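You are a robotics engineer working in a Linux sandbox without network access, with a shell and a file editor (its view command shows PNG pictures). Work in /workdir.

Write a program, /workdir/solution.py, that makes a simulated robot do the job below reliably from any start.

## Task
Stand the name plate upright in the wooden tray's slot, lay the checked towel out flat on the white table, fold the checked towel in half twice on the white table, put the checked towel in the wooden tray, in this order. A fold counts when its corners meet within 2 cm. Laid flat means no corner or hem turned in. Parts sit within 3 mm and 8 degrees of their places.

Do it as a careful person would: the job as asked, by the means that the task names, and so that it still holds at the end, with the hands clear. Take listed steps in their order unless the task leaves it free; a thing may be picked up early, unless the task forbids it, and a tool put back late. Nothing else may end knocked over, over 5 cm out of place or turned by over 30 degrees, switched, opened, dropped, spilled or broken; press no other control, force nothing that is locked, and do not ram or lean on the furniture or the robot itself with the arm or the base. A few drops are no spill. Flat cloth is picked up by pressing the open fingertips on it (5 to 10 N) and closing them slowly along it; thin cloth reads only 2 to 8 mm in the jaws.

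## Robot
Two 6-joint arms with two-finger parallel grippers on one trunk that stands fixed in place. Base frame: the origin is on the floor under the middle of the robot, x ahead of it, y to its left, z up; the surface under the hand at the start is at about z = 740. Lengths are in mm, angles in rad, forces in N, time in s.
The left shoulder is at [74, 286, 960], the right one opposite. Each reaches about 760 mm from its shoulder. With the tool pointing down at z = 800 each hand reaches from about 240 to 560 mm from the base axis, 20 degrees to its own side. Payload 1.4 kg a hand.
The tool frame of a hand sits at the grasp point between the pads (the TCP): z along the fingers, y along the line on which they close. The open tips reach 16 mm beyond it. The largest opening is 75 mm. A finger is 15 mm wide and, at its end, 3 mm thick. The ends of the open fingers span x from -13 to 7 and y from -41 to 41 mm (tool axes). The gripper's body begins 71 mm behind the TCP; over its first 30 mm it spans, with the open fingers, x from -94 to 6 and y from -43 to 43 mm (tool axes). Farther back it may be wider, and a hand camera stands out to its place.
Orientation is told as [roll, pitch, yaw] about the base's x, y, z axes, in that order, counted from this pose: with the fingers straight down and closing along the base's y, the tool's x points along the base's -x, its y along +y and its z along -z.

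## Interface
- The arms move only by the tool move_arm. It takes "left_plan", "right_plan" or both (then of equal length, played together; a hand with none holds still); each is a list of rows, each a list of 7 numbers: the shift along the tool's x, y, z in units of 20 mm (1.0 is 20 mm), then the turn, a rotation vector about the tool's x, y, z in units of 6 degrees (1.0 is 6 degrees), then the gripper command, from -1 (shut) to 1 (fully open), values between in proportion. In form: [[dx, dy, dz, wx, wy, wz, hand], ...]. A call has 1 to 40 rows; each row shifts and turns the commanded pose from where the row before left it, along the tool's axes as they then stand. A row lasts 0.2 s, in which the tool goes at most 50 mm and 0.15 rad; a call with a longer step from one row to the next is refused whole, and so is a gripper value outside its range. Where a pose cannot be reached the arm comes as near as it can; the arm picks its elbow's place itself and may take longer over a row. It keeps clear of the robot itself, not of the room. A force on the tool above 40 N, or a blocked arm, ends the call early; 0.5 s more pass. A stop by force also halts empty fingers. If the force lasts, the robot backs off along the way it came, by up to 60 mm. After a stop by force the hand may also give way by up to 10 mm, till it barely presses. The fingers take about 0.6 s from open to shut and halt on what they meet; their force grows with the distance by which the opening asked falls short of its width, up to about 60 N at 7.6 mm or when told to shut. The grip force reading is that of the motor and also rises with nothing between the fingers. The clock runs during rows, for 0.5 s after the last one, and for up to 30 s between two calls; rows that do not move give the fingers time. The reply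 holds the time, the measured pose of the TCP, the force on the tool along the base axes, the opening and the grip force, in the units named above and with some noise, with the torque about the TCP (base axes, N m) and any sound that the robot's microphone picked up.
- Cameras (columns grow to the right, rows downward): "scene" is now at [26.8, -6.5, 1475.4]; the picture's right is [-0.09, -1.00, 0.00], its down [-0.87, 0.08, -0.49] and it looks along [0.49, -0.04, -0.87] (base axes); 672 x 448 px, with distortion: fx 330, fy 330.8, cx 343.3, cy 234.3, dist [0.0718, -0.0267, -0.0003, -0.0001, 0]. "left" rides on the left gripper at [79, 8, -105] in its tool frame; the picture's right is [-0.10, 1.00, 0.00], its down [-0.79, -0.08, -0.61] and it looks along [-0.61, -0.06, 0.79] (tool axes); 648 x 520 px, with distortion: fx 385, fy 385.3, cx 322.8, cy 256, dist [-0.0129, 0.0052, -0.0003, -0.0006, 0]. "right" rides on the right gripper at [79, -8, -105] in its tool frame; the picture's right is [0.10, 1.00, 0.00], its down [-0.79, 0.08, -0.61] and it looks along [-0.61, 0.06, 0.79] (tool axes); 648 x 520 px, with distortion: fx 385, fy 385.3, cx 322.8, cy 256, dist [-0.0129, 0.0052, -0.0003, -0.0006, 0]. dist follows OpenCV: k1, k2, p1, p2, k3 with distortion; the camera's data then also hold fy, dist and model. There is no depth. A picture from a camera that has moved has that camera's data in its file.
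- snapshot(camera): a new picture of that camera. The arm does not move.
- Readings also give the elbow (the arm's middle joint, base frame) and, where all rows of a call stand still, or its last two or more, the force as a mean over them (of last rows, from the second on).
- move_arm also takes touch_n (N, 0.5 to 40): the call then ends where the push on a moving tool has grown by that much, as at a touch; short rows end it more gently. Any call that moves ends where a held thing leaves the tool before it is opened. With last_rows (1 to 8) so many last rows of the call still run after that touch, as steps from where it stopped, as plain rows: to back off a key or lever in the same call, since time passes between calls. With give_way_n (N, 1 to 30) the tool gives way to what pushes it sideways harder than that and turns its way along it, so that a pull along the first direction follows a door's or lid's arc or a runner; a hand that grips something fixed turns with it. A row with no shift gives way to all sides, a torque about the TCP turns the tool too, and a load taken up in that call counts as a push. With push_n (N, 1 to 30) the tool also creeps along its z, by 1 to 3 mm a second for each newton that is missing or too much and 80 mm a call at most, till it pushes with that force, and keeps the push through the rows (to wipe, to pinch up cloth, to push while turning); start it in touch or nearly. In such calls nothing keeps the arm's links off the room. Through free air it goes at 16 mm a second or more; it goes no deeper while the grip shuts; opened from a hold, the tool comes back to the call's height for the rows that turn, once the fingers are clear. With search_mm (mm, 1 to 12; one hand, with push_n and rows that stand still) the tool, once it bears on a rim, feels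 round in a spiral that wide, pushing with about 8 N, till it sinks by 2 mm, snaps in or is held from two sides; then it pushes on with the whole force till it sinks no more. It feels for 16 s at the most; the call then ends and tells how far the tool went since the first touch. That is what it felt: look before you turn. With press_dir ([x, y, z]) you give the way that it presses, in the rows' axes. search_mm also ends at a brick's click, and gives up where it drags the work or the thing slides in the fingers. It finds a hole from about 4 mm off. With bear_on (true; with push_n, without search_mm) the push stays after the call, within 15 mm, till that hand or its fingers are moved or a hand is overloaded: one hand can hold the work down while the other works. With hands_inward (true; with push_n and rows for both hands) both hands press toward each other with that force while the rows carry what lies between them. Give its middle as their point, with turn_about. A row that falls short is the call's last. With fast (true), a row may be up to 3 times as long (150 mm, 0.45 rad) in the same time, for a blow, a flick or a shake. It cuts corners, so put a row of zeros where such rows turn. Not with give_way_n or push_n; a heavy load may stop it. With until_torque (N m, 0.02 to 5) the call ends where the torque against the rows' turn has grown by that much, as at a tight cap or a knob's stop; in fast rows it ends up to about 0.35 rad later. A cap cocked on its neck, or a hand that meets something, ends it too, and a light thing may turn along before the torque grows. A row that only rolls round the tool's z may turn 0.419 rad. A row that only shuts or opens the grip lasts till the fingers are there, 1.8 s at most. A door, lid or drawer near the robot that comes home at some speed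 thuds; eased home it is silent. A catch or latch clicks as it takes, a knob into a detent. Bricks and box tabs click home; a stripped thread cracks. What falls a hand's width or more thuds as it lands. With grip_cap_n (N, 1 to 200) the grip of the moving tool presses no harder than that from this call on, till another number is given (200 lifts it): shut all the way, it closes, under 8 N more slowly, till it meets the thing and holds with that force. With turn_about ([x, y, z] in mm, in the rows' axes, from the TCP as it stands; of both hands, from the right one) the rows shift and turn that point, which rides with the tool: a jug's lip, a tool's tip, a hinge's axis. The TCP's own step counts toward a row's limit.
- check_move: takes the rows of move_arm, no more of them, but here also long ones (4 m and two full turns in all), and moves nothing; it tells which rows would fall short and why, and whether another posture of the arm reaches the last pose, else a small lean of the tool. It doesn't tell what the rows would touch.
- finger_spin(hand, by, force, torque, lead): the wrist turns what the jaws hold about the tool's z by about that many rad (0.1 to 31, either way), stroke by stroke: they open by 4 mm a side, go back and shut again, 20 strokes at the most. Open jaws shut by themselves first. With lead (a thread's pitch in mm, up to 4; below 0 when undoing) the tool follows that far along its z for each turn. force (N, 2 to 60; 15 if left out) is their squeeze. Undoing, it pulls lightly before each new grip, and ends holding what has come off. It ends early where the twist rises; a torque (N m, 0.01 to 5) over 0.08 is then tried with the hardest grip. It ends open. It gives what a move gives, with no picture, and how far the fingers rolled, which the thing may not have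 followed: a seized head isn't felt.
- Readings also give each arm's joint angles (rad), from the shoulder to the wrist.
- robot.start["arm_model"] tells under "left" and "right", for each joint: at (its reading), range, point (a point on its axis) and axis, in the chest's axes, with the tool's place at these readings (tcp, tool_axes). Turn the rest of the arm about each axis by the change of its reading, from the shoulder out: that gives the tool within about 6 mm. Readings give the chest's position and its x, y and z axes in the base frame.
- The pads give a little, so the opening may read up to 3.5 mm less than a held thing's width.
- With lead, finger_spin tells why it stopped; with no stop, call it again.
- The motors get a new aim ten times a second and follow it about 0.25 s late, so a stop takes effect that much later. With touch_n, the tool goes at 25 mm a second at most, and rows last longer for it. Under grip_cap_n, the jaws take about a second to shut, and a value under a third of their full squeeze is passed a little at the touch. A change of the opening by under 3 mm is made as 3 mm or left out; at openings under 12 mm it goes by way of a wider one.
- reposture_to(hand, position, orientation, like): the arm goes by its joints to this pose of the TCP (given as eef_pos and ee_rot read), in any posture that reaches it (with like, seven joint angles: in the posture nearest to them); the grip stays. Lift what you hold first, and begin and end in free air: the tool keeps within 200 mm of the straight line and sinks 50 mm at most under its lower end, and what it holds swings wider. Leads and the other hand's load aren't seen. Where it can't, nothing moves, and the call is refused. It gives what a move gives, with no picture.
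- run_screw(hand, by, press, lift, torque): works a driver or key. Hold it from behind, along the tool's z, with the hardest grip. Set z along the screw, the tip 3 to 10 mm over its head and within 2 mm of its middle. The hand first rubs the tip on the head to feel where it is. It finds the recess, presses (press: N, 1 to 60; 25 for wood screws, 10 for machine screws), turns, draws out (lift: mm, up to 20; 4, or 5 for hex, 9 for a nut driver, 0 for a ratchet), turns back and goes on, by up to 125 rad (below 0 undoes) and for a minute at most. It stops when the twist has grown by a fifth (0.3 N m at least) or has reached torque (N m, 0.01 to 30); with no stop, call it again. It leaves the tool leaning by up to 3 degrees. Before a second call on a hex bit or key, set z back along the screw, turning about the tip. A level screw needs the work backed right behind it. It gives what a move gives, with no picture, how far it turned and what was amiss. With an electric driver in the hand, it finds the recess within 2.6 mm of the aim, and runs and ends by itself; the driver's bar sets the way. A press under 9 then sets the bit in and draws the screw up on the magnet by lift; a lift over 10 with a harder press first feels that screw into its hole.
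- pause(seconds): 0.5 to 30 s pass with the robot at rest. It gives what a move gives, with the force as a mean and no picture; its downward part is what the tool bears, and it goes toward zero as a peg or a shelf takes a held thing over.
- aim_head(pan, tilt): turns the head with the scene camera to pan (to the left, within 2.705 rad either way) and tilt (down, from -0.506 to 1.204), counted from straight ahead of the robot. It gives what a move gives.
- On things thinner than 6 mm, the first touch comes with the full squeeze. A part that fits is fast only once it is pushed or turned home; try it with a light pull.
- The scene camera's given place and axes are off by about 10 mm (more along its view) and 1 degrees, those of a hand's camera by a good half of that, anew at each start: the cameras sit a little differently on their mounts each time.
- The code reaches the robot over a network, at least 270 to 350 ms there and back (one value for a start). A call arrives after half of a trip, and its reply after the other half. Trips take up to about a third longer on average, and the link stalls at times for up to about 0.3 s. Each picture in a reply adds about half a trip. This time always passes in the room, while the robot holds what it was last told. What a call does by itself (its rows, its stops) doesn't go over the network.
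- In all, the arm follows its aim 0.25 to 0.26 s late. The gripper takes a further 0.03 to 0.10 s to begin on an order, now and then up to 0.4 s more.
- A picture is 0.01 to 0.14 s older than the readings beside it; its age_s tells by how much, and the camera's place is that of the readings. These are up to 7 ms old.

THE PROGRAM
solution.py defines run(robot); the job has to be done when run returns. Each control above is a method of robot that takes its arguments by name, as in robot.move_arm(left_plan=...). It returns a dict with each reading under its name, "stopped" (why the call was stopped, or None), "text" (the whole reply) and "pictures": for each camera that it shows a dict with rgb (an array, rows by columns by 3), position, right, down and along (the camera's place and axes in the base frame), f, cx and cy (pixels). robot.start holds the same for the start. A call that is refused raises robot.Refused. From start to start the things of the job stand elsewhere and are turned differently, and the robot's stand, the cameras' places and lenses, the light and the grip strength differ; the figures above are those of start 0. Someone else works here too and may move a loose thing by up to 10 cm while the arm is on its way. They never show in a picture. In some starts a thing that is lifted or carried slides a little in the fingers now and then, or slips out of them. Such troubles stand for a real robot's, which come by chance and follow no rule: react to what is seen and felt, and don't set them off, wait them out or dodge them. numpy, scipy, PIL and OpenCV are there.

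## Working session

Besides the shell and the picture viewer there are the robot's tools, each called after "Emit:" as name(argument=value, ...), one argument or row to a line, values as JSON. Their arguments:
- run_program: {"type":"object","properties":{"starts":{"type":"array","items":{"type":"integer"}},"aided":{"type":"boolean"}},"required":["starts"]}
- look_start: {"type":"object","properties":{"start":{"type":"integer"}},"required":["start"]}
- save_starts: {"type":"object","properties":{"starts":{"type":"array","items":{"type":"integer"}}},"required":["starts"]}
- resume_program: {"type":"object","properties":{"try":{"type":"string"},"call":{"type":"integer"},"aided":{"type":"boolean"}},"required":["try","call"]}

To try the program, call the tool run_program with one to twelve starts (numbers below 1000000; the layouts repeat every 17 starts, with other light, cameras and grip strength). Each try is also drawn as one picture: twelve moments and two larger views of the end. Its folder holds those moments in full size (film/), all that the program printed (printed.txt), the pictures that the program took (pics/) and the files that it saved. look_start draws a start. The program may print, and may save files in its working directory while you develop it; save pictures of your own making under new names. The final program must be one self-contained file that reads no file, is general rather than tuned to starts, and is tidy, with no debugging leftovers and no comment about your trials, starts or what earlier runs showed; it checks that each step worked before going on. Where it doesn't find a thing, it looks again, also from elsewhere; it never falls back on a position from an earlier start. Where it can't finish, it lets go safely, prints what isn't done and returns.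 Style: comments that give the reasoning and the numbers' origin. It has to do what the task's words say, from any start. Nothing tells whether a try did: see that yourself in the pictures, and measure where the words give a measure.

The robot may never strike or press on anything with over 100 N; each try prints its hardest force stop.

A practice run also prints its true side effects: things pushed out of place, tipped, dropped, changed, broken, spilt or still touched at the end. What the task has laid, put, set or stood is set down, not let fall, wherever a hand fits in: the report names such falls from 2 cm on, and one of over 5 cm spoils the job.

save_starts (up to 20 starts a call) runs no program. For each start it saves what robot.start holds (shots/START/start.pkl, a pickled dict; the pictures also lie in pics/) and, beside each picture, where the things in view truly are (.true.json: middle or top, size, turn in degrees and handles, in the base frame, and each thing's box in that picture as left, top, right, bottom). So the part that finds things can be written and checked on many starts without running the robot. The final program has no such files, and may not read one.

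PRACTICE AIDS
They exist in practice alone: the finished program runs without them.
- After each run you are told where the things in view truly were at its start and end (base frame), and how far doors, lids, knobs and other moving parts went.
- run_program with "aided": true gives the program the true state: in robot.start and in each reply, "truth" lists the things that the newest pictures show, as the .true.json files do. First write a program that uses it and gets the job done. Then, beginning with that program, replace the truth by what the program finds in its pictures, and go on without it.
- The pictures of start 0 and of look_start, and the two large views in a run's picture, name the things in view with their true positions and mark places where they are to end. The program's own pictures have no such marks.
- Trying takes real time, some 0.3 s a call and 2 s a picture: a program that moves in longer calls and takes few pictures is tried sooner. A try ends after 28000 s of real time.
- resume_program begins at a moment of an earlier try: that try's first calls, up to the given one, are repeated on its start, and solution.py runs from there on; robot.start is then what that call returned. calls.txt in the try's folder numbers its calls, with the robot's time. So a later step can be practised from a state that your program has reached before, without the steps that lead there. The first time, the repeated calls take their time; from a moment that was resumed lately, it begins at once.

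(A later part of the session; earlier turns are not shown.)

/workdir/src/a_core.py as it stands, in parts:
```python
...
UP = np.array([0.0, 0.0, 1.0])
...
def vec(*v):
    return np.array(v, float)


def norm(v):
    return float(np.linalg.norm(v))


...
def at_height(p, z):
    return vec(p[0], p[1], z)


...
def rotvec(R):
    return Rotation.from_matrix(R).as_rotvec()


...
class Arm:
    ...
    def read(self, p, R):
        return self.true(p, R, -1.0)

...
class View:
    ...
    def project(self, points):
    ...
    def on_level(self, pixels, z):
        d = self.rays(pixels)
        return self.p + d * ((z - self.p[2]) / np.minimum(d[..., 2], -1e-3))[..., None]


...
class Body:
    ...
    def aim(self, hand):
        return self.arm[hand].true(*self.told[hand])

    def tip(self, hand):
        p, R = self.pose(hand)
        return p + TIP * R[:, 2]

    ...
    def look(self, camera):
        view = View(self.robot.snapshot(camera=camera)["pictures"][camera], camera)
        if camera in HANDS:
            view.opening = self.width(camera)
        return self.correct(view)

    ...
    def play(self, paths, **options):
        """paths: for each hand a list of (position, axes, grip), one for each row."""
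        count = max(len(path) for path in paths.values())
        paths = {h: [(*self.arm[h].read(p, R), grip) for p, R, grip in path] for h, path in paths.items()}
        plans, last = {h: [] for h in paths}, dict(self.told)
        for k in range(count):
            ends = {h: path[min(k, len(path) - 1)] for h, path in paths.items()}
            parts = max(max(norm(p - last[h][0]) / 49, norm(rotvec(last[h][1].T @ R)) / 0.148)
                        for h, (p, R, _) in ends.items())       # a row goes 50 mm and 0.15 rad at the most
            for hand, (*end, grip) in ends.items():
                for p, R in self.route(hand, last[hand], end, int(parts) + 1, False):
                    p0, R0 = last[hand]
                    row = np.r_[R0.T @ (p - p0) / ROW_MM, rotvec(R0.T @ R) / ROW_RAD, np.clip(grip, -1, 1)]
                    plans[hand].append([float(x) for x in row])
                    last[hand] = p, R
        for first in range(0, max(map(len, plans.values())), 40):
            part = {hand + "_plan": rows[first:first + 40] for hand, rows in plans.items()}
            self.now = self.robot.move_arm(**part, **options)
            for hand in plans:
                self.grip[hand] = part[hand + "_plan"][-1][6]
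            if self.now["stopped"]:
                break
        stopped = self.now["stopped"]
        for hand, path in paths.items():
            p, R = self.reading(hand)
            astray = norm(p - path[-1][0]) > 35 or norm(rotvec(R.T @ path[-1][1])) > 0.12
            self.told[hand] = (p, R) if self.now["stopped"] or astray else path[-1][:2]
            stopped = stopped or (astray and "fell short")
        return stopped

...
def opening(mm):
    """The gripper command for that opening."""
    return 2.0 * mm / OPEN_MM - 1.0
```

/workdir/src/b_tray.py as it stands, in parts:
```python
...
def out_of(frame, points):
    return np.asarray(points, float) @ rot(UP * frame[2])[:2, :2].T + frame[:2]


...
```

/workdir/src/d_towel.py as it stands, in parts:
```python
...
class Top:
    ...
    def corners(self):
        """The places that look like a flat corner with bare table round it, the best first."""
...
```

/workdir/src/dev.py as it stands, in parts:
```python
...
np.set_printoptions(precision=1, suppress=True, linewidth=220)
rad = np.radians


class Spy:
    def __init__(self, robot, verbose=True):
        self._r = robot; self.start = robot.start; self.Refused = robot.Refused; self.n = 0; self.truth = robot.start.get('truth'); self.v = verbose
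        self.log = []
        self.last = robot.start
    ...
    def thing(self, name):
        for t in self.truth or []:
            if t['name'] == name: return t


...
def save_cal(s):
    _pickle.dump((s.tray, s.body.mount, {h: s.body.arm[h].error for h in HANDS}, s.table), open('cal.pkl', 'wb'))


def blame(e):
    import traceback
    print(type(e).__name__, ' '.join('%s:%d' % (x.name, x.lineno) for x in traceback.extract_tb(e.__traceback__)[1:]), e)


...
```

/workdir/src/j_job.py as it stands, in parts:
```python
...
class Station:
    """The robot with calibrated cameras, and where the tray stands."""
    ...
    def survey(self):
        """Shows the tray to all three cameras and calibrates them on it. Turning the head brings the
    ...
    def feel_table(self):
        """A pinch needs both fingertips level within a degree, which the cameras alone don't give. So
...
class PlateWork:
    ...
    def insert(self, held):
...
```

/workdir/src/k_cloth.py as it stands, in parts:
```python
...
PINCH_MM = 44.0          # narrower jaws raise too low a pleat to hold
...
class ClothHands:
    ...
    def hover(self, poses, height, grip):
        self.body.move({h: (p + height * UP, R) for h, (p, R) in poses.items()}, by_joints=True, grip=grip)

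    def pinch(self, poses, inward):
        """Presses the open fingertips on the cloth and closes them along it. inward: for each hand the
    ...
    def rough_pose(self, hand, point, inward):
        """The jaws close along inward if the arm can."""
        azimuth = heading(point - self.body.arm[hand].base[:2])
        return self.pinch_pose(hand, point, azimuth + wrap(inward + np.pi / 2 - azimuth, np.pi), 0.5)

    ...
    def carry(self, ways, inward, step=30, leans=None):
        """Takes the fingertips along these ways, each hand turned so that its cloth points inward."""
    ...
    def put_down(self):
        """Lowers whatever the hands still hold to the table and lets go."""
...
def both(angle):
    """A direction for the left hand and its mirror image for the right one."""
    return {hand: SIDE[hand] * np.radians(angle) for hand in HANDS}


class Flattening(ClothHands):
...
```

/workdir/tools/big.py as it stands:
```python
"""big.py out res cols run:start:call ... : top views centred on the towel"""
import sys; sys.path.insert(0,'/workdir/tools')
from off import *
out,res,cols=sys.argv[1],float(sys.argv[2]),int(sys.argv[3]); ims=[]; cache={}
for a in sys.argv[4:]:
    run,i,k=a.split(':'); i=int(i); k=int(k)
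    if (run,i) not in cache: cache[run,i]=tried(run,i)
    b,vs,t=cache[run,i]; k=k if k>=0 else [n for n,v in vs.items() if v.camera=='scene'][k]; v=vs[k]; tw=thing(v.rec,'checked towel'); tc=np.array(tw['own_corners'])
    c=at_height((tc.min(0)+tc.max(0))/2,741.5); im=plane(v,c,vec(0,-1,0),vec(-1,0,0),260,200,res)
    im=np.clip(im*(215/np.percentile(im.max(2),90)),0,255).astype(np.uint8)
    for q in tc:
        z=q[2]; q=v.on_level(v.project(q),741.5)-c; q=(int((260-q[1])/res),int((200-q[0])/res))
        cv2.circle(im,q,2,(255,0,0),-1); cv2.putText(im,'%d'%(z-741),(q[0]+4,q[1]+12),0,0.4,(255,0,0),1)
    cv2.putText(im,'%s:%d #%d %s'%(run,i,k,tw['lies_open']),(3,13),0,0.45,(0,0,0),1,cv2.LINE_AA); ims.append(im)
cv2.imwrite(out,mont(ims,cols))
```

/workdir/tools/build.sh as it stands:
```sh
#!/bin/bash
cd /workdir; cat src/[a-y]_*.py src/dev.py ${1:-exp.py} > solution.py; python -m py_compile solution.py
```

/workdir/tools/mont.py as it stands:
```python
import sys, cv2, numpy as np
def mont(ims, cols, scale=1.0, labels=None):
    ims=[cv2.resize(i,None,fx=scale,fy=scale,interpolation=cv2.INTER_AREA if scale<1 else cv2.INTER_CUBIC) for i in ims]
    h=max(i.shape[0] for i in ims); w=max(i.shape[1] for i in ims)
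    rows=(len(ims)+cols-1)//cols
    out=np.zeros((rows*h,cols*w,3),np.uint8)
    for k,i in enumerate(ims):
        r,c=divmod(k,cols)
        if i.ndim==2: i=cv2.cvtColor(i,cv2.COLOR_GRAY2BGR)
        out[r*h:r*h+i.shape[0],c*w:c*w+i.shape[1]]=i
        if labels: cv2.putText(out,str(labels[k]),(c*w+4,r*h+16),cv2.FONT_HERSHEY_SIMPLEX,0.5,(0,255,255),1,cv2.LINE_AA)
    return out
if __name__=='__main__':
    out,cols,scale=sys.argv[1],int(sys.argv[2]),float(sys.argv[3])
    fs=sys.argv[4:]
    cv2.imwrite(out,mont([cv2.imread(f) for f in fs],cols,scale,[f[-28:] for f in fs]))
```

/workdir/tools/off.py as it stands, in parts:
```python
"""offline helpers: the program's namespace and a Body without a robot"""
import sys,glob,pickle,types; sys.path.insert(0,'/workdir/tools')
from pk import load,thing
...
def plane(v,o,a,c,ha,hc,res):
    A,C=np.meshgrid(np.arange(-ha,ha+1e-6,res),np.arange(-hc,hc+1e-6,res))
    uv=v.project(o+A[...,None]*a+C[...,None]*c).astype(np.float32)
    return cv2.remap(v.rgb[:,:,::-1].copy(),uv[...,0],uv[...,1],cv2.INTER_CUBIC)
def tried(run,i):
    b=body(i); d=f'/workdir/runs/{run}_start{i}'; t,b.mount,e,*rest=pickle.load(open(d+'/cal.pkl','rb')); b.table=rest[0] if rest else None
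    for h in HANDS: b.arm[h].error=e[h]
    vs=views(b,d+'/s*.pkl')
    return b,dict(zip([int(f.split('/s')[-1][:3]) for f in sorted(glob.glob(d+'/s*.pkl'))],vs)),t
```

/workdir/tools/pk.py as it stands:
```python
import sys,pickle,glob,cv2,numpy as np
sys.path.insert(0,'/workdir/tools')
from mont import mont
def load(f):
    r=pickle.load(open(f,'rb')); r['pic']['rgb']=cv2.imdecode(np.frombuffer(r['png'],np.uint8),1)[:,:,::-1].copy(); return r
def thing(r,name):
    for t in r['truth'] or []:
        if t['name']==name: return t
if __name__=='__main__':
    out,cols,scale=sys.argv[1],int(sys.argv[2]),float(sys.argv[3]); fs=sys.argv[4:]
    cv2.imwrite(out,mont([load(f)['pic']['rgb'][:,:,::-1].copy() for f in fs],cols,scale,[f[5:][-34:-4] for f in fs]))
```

View /workdir/tmp/a.png

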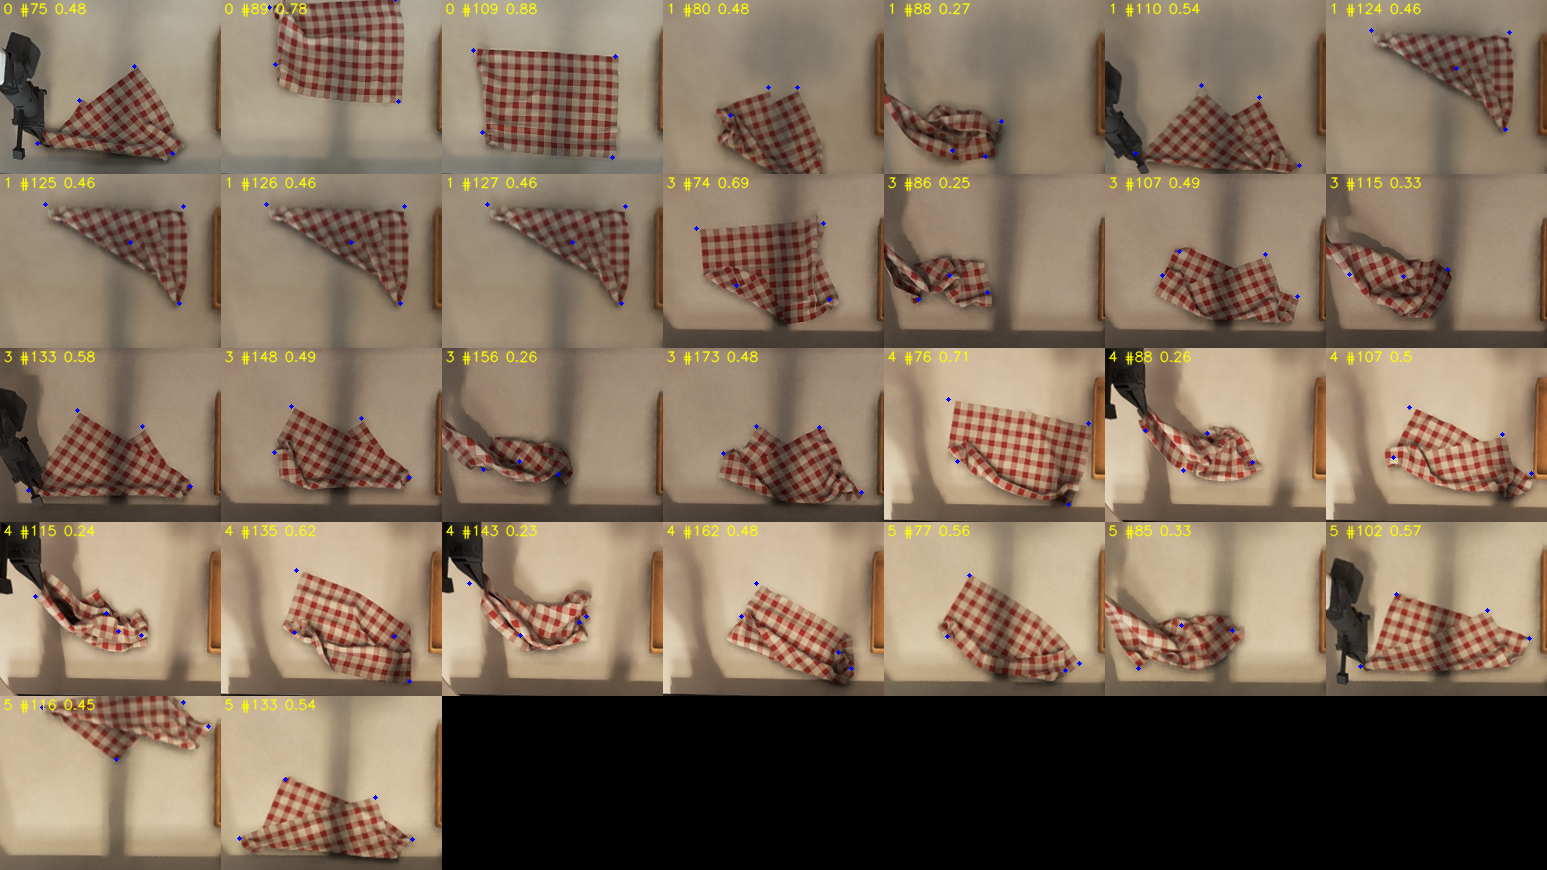

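```bash
cd /workdir && FIRST=9 COLS=8 python tools/seq.py tmp/a.png 038 3.4 7 8 9 11 14 && python tools/big.py tmp/b.png 1.3 4 038:0:89 038:0:109 038:8:196 038:8:215 038:9:116 038:9:135 038:14:177 038:14:196
```

```text
(no output)
```

View /workdir/tmp/a.png

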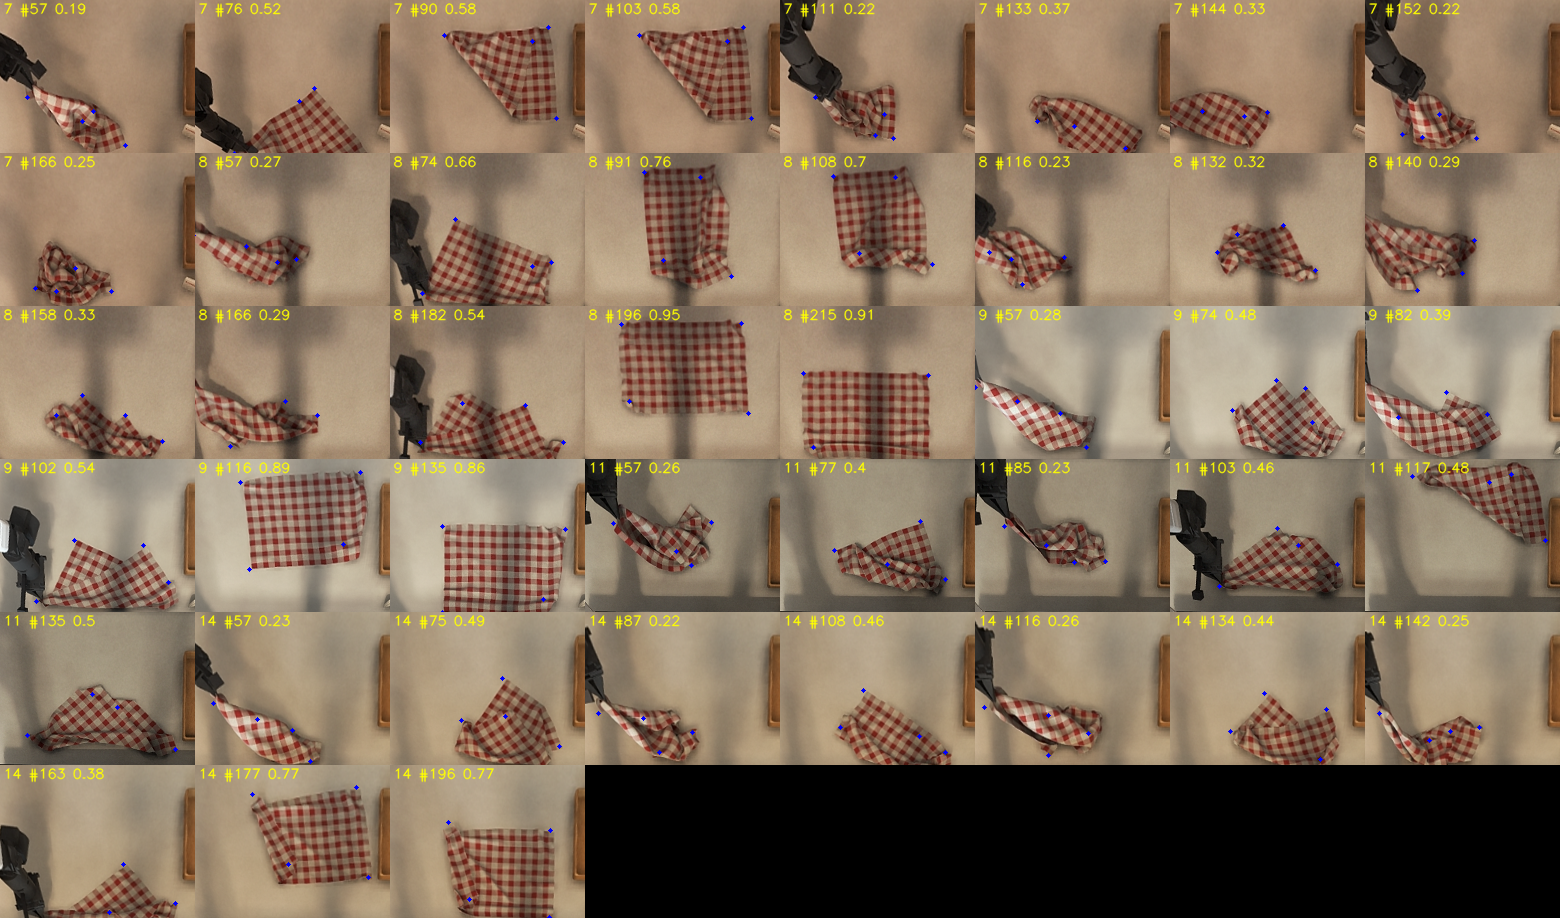

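View /workdir/tmp/b.png

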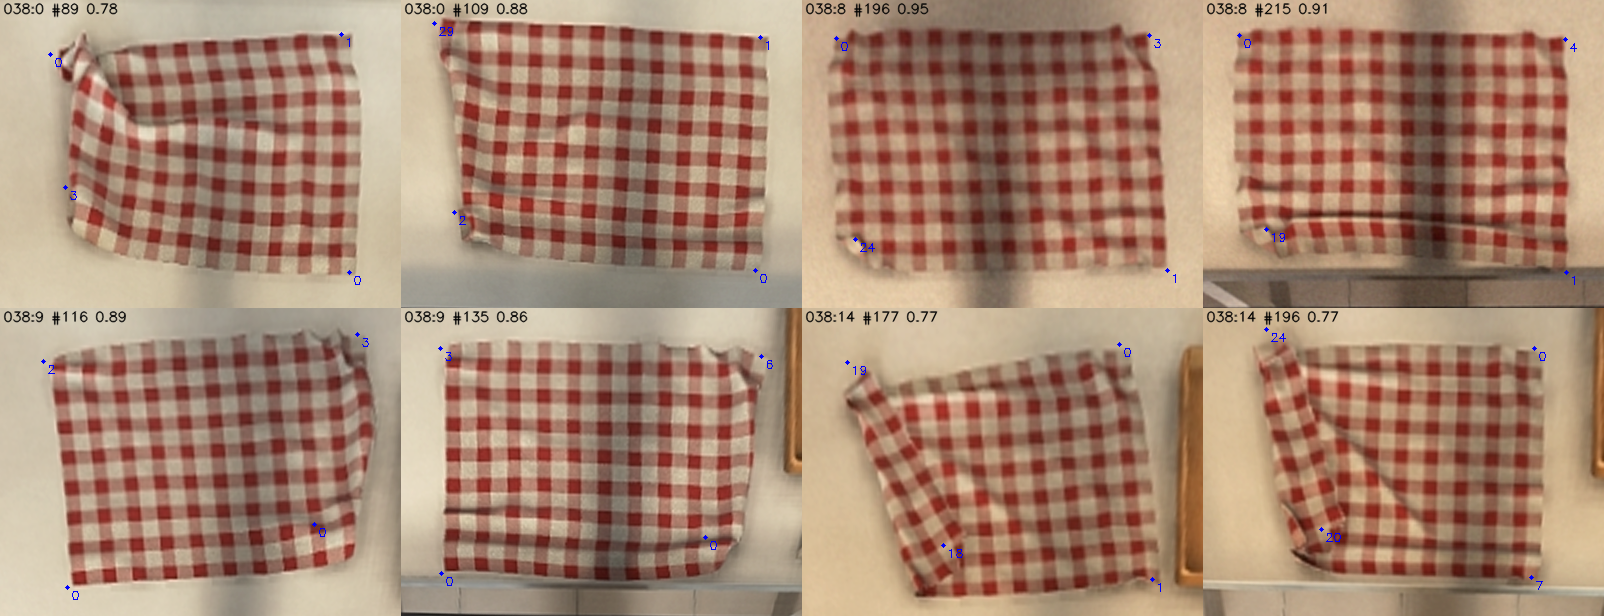

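```bash
cd /workdir && python - <<'E'
s=open('src/dev.py').read()
s=s.replace("rad = np.radians\n","""rad = np.radians
import builtins as _b
say = _b.print
if __name__ == '<run_path>':
    def print(*a, **k):
        with open('log.txt', 'a') as f: _b.print(*a, **k, file=f)
""")
open('src/dev.py','w').write(s)
E
cat > exp.py <<'E'

def run(robot):
    r=Spy(robot,False); s=Station(r); s.survey(); s.feel_table(); save_cal(s); b=s.body
    f=Flattening(s); variant=int(abs(robot.start['left_eef_pos'][0])*10)%3; say('variant',variant)
    try:
        top=f.look(); h='left'; c=top.corners()[0]
        point=out_of(c.frame,(36,36)); inward=c.frame[2]+np.pi/4; pose=f.rough_pose(h,point,inward)
        f.hover({h:pose},110,opening(PINCH_MM)); f.pinch({h:pose},{h:inward})
        near=s.table[0][0]; x=max(near+150,400); y=max(-90,s.tray[1]+112+130); inw=both(-90)
        for k in range(3):
            f.carry({h:[at_height(b.tip(h),max(b.tip(h)[2],900)),vec(x,y+100,1275)]},inw)
            p,R=b.aim(h)
            if variant==1: print(b.play({h:[(p+dz*UP,R,-1) for dz in (-130,-130,0,0,-130,-130,0,0,0,0)]},fast=True))
            if variant==2: print(b.play({h:[(p+vec(0,dy,0),R,-1) for dy in (70,70,-70,-70,70,70,-70,-70,0,0,0,0,0)]},fast=True))
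            b.look('scene')
            f.carry({h:[vec(x,y+t*470,1245-t*345) for t in np.linspace(0,1,6)]},inw)
            top=f.look(); t=r.thing('checked towel'); print('#%d'%r.n,b.tip(h),[np.round(c) for c in t['own_corners']])
        f.put_down()
    except Exception as e: blame(e); say('failed')
E
python - <<'E'
s=open('/workdir/src/a_core.py').read()
s=s.replace('''            parts = max(max(norm(p - last[h][0]) / 49, norm(rotvec(last[h][1].T @ R)) / 0.148)
                        for h, (p, R, _) in ends.items())       # a row goes 50 mm and 0.15 rad at the most
''','''            parts = max(max(norm(p - last[h][0]) / 49, norm(rotvec(last[h][1].T @ R)) / 0.148)
                        for h, (p, R, _) in ends.items())       # a row goes 50 mm and 0.15 rad at the most
            parts /= 3 if options.get("fast") else 1
''')
open('/workdir/src/a_core.py','w').write(s)
E
tools/build.sh && python -c "import solution" && python - <<'E'
import pickle
print({i:int(abs(pickle.load(open(f'/workdir/shots/{i}/start.pkl','rb'))['left_eef_pos'][0])*10)%3 for i in range(17)})
E
```

```text
{0: 1, 1: 1, 2: 0, 3: 2, 4: 2, 5: 2, 6: 0, 7: 2, 8: 0, 9: 2, 10: 2, 11: 1, 12: 2, 13: 0, 14: 0, 15: 0, 16: 1}
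```

Emit:
run_program(
  starts=[0,11,16,2,6,8,3,5,9],
  aided=true,
)

```text
start 0: the program ran to its end; ended at 182 s after 72 calls; force stops 0; side effects: none; picture: runs/039_start0/film.png
truly, at the start (base frame, mm): name plate middle [210.0, -448.0, 768.0], turned -102.0 degrees; checked towel middle [447.0, 238.0, 759.0], its own corners [[408.0, 245.0, 741.0], [339.0, 164.0, 770.0], [445.0, 144.0, 741.0], [608.0, 287.0, 741.0]], 30% lying open; white table top [480.0, -55.0, 740.0], turned -90.0 degrees; linen tray top [470.0, -420.0, 746.0], turned -90.0 degrees; wooden tray middle [461.0, -420.0, 755.0], turned -90.0 degrees
truly, at the end (base frame, mm): name plate middle [210.0, -448.0, 768.0], turned -102.0 degrees; checked towel middle [391.0, 191.0, 752.0], its own corners [[368.0, 55.0, 748.0], [404.0, 37.0, 744.0], [455.0, 216.0, 748.0], [389.0, 154.0, 767.0]], 27% lying open; white table top [480.0, -55.0, 740.0], turned -90.0 degrees; linen tray top [470.0, -420.0, 746.0], turned -90.0 degrees; wooden tray middle [461.0, -420.0, 755.0], turned -90.0 degrees
variant 1

start 11: the program ran to its end; ended at 188 s after 72 calls; force stops 0; side effects: none; picture: runs/039_start11/film.png
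truly, at the start (base frame, mm): name plate middle [181.0, -220.0, 768.0], turned -94.0 degrees; checked towel middle [397.0, 388.0, 759.0], its own corners [[358.0, 395.0, 741.0], [289.0, 314.0, 770.0], [395.0, 294.0, 741.0], [558.0, 437.0, 741.0]], 30% lying open; white table top [430.0, 95.0, 740.0], turned -90.0 degrees; linen tray top [420.0, -270.0, 746.0], turned -90.0 degrees; wooden tray middle [411.0, -270.0, 755.0], turned -90.0 degrees
truly, at the end (base frame, mm): name plate middle [181.0, -220.0, 768.0], turned -94.0 degrees; checked towel middle [395.0, 247.0, 755.0], its own corners [[386.0, 160.0, 746.0], [449.0, 136.0, 745.0], [504.0, 316.0, 741.0], [401.0, 239.0, 784.0]], 27% lying open; white table top [430.0, 95.0, 740.0], turned -90.0 degrees; linen tray top [420.0, -270.0, 746.0], turned -90.0 degrees; wooden tray middle [411.0, -270.0, 755.0], turned -90.0 degrees
variant 1

start 16: the program ran to its end; ended at 183 s after 72 calls; force stops 0; side effects: none; picture: runs/039_start16/film.png
truly, at the start (base frame, mm): name plate middle [251.0, -455.0, 768.0], turned -66.0 degrees; checked towel middle [447.0, 238.0, 759.0], its own corners [[408.0, 245.0, 741.0], [339.0, 164.0, 770.0], [445.0, 144.0, 741.0], [608.0, 287.0, 741.0]], 30% lying open; white table top [480.0, -55.0, 740.0], turned -90.0 degrees; linen tray top [470.0, -420.0, 746.0], turned -90.0 degrees; wooden tray middle [461.0, -420.0, 755.0], turned -90.0 degrees
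truly, at the end (base frame, mm): name plate middle [251.0, -455.0, 768.0], turned -66.0 degrees; checked towel middle [404.0, 187.0, 750.0], its own corners [[364.0, 65.0, 746.0], [402.0, 22.0, 744.0], [416.0, 249.0, 742.0], [380.0, 166.0, 771.0]], 27% lying open; white table top [480.0, -55.0, 740.0], turned -90.0 degrees; linen tray top [470.0, -420.0, 746.0], turned -90.0 degrees; wooden tray middle [461.0, -420.0, 755.0], turned -90.0 degrees
variant 1

start 2: the program ran to its end; ended at 168 s after 69 calls; force stops 0; side effects: none; picture: runs/039_start2/film.png
truly, at the start (base frame, mm): name plate middle [257.0, -493.0, 768.0], turned -78.0 degrees; checked towel middle [447.0, 238.0, 759.0], its own corners [[408.0, 245.0, 741.0], [339.0, 164.0, 770.0], [445.0, 144.0, 741.0], [608.0, 287.0, 741.0]], 30% lying open; white table top [480.0, -55.0, 740.0], turned -90.0 degrees; linen tray top [470.0, -420.0, 746.0], turned -90.0 degrees; wooden tray middle [461.0, -420.0, 755.0], turned -90.0 degrees
truly, at the end (base frame, mm): name plate middle [257.0, -493.0, 768.0], turned -78.0 degrees; checked towel middle [368.0, 192.0, 754.0], its own corners [[319.0, 103.0, 751.0], [380.0, 52.0, 741.0], [357.0, 212.0, 755.0], [395.0, 170.0, 783.0]], 22% lying open; white table top [480.0, -55.0, 740.0], turned -90.0 degrees; linen tray top [470.0, -420.0, 746.0], turned -90.0 degrees; wooden tray middle [461.0, -420.0, 755.0], turned -90.0 degrees
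variant 0

start 6: the program ran to its end; ended at 172 s after 70 calls; force stops 0; side effects: none; picture: runs/039_start6/film.png
truly, at the start (base frame, mm): name plate middle [207.0, -370.0, 768.0], turned -91.0 degrees; checked towel middle [447.0, 288.0, 759.0], its own corners [[408.0, 295.0, 741.0], [339.0, 214.0, 770.0], [445.0, 194.0, 741.0], [608.0, 337.0, 741.0]], 30% lying open; white table top [480.0, -5.0, 740.0], turned -90.0 degrees; linen tray top [470.0, -370.0, 746.0], turned -90.0 degrees; wooden tray middle [461.0, -370.0, 755.0], turned -90.0 degrees
truly, at the end (base frame, mm): name plate middle [207.0, -370.0, 768.0], turned -91.0 degrees; checked towel middle [391.0, 183.0, 750.0], its own corners [[345.0, 40.0, 750.0], [439.0, 59.0, 742.0], [545.0, 272.0, 741.0], [394.0, 145.0, 762.0]], 31% lying open; white table top [480.0, -5.0, 740.0], turned -90.0 degrees; linen tray top [470.0, -370.0, 746.0], turned -90.0 degrees; wooden tray middle [461.0, -370.0, 755.0], turned -90.0 degrees
variant 0

start 8: the program ran to its end; ended at 178 s after 69 calls; force stops 0; side effects: none; picture: runs/039_start8/film.png
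truly, at the start (base frame, mm): name plate middle [329.0, -442.0, 768.0], turned -107.0 degrees; checked towel middle [497.0, 188.0, 759.0], its own corners [[458.0, 195.0, 741.0], [389.0, 114.0, 770.0], [495.0, 94.0, 741.0], [658.0, 237.0, 741.0]], 30% lying open; white table top [530.0, -105.0, 740.0], turned -90.0 degrees; linen tray top [520.0, -470.0, 746.0], turned -90.0 degrees; wooden tray middle [511.0, -470.0, 755.0], turned -90.0 degrees
truly, at the end (base frame, mm): name plate middle [329.0, -442.0, 768.0], turned -107.0 degrees; checked towel middle [392.0, 166.0, 756.0], its own corners [[328.0, 95.0, 741.0], [392.0, 9.0, 742.0], [436.0, 200.0, 741.0], [417.0, 148.0, 771.0]], 25% lying open; white table top [530.0, -105.0, 740.0], turned -90.0 degrees; linen tray top [520.0, -470.0, 746.0], turned -90.0 degrees; wooden tray middle [511.0, -470.0, 755.0], turned -90.0 degrees
variant 0

start 3: the program ran to its end; ended at 178 s after 72 calls; force stops 0; side effects: none; picture: runs/039_start3/film.png
truly, at the start (base frame, mm): name plate middle [210.0, -361.0, 768.0], turned -75.0 degrees; checked towel middle [397.0, 238.0, 759.0], its own corners [[358.0, 245.0, 741.0], [289.0, 164.0, 770.0], [395.0, 144.0, 741.0], [558.0, 287.0, 741.0]], 30% lying open; white table top [430.0, -55.0, 740.0], turned -90.0 degrees; linen tray top [420.0, -420.0, 746.0], turned -90.0 degrees; wooden tray middle [411.0, -420.0, 755.0], turned -90.0 degrees
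truly, at the end (base frame, mm): name plate middle [210.0, -361.0, 768.0], turned -75.0 degrees; checked towel middle [400.0, 181.0, 751.0], its own corners [[364.0, 68.0, 747.0], [393.0, 14.0, 743.0], [428.0, 216.0, 744.0], [377.0, 156.0, 769.0]], 27% lying open; white table top [430.0, -55.0, 740.0], turned -90.0 degrees; linen tray top [420.0, -420.0, 746.0], turned -90.0 degrees; wooden tray middle [411.0, -420.0, 755.0], turned -90.0 degrees
variant 2

start 5: the program ran to its end; ended at 181 s after 72 calls; force stops 0; side effects: none; picture: runs/039_start5/film.png
truly, at the start (base frame, mm): name plate middle [238.0, -357.0, 768.0], turned -58.0 degrees; checked towel middle [447.0, 238.0, 759.0], its own corners [[408.0, 245.0, 741.0], [339.0, 164.0, 770.0], [445.0, 144.0, 741.0], [608.0, 287.0, 741.0]], 30% lying open; white table top [480.0, -55.0, 740.0], turned -90.0 degrees; linen tray top [470.0, -420.0, 746.0], turned -90.0 degrees; wooden tray middle [461.0, -420.0, 755.0], turned -90.0 degrees
truly, at the end (base frame, mm): name plate middle [238.0, -357.0, 768.0], turned -58.0 degrees; checked towel middle [385.0, 177.0, 752.0], its own corners [[340.0, 47.0, 760.0], [382.0, 63.0, 747.0], [469.0, 234.0, 741.0], [398.0, 147.0, 783.0]], 28% lying open; white table top [480.0, -55.0, 740.0], turned -90.0 degrees; linen tray top [470.0, -420.0, 746.0], turned -90.0 degrees; wooden tray middle [461.0, -420.0, 755.0], turned -90.0 degrees
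variant 2

start 9: the program ran to its end; ended at 180 s after 72 calls; force stops 0; side effects: none; picture: runs/039_start9/film.png
truly, at the start (base frame, mm): name plate middle [276.0, -302.0, 768.0], turned -74.0 degrees; checked towel middle [497.0, 288.0, 759.0], its own corners [[458.0, 295.0, 741.0], [389.0, 214.0, 770.0], [495.0, 194.0, 741.0], [658.0, 337.0, 741.0]], 30% lying open; white table top [530.0, -5.0, 740.0], turned -90.0 degrees; linen tray top [520.0, -370.0, 746.0], turned -90.0 degrees; wooden tray middle [511.0, -370.0, 755.0], turned -90.0 degrees
truly, at the end (base frame, mm): name plate middle [276.0, -302.0, 768.0], turned -74.0 degrees; checked towel middle [358.0, 198.0, 755.0], its own corners [[341.0, 124.0, 745.0], [272.0, 70.0, 741.0], [361.0, 263.0, 741.0], [424.0, 168.0, 761.0]], 27% lying open; white table top [530.0, -5.0, 740.0], turned -90.0 degrees; linen tray top [520.0, -370.0, 746.0], turned -90.0 degrees; wooden tray middle [511.0, -370.0, 755.0], turned -90.0 degrees
variant 2
```

```bash
cd /workdir && cat > tmp/t4.py <<'E'
import sys; sys.path.insert(0,'/workdir/tools')
from off import *
ims=[]
for i in (2,6,8,0,11,16,3,5,9):
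    b,vs,t=tried('039',i); sc=[(k,v) for k,v in vs.items() if v.camera=='scene'][-6:]
    for k,v in sc[1::2]:
        c=vec(420,170,741.5); im=plane(v,c,vec(0,-1,0),vec(-1,0,0),240,130,1.9)
        im=np.clip(im*(215/np.percentile(im.max(2),90)),0,255).astype(np.uint8)
        for n,q in enumerate(thing(v.rec,'checked towel')['own_corners']):
            q=v.on_level(v.project(np.array(q)),741.5)-c; q=(int((240-q[1])/1.9),int((130-q[0])/1.9))
            cv2.circle(im,q,2,(255,0,0),-1); cv2.putText(im,str(n),(q[0]+3,q[1]),0,0.4,(255,0,0),1)
        cv2.putText(im,'%d #%d'%(i,k),(150,13),0,0.45,(0,0,0),1,cv2.LINE_AA); ims.append(im)
cv2.imwrite('tmp/a.png',mont(ims,6))
E
python tmp/t4.py; cat runs/039_start0/log.txt | cut -c1-200
```

```text
#54 l 568,263 y-83 w2.3 c3 d30 r0.5 M0.16 z1 F6
False
#59 [401.9 379.9 902.7] [array([338.,  54., 753.]), array([421.,  60., 743.]), array([447., 218., 753.]), array([385., 401., 886.])]
False
#64 [401.6 382.5 903.1] [array([356.,  60., 749.]), array([411.,  49., 744.]), array([453., 218., 755.]), array([385., 404., 887.])]
False
#69 [401.  380.5 903.3] [array([367.,  55., 748.]), array([404.,  37., 744.]), array([458., 219., 754.]), array([386., 402., 886.])]
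```

```bash
cd /workdir; ls; wc -l src/*.py
```

```text
__pycache__
core0.py
exp.py
exp_plate.py
expc.py
pics
runs
shots
solution.py
src
start0
tmp
tools
  372 src/a_core.py
  163 src/b_tray.py
  154 src/c_plate.py
  156 src/d_towel.py
   75 src/dev.py
  310 src/j_job.py
  258 src/k_cloth.py
 1488 total
```

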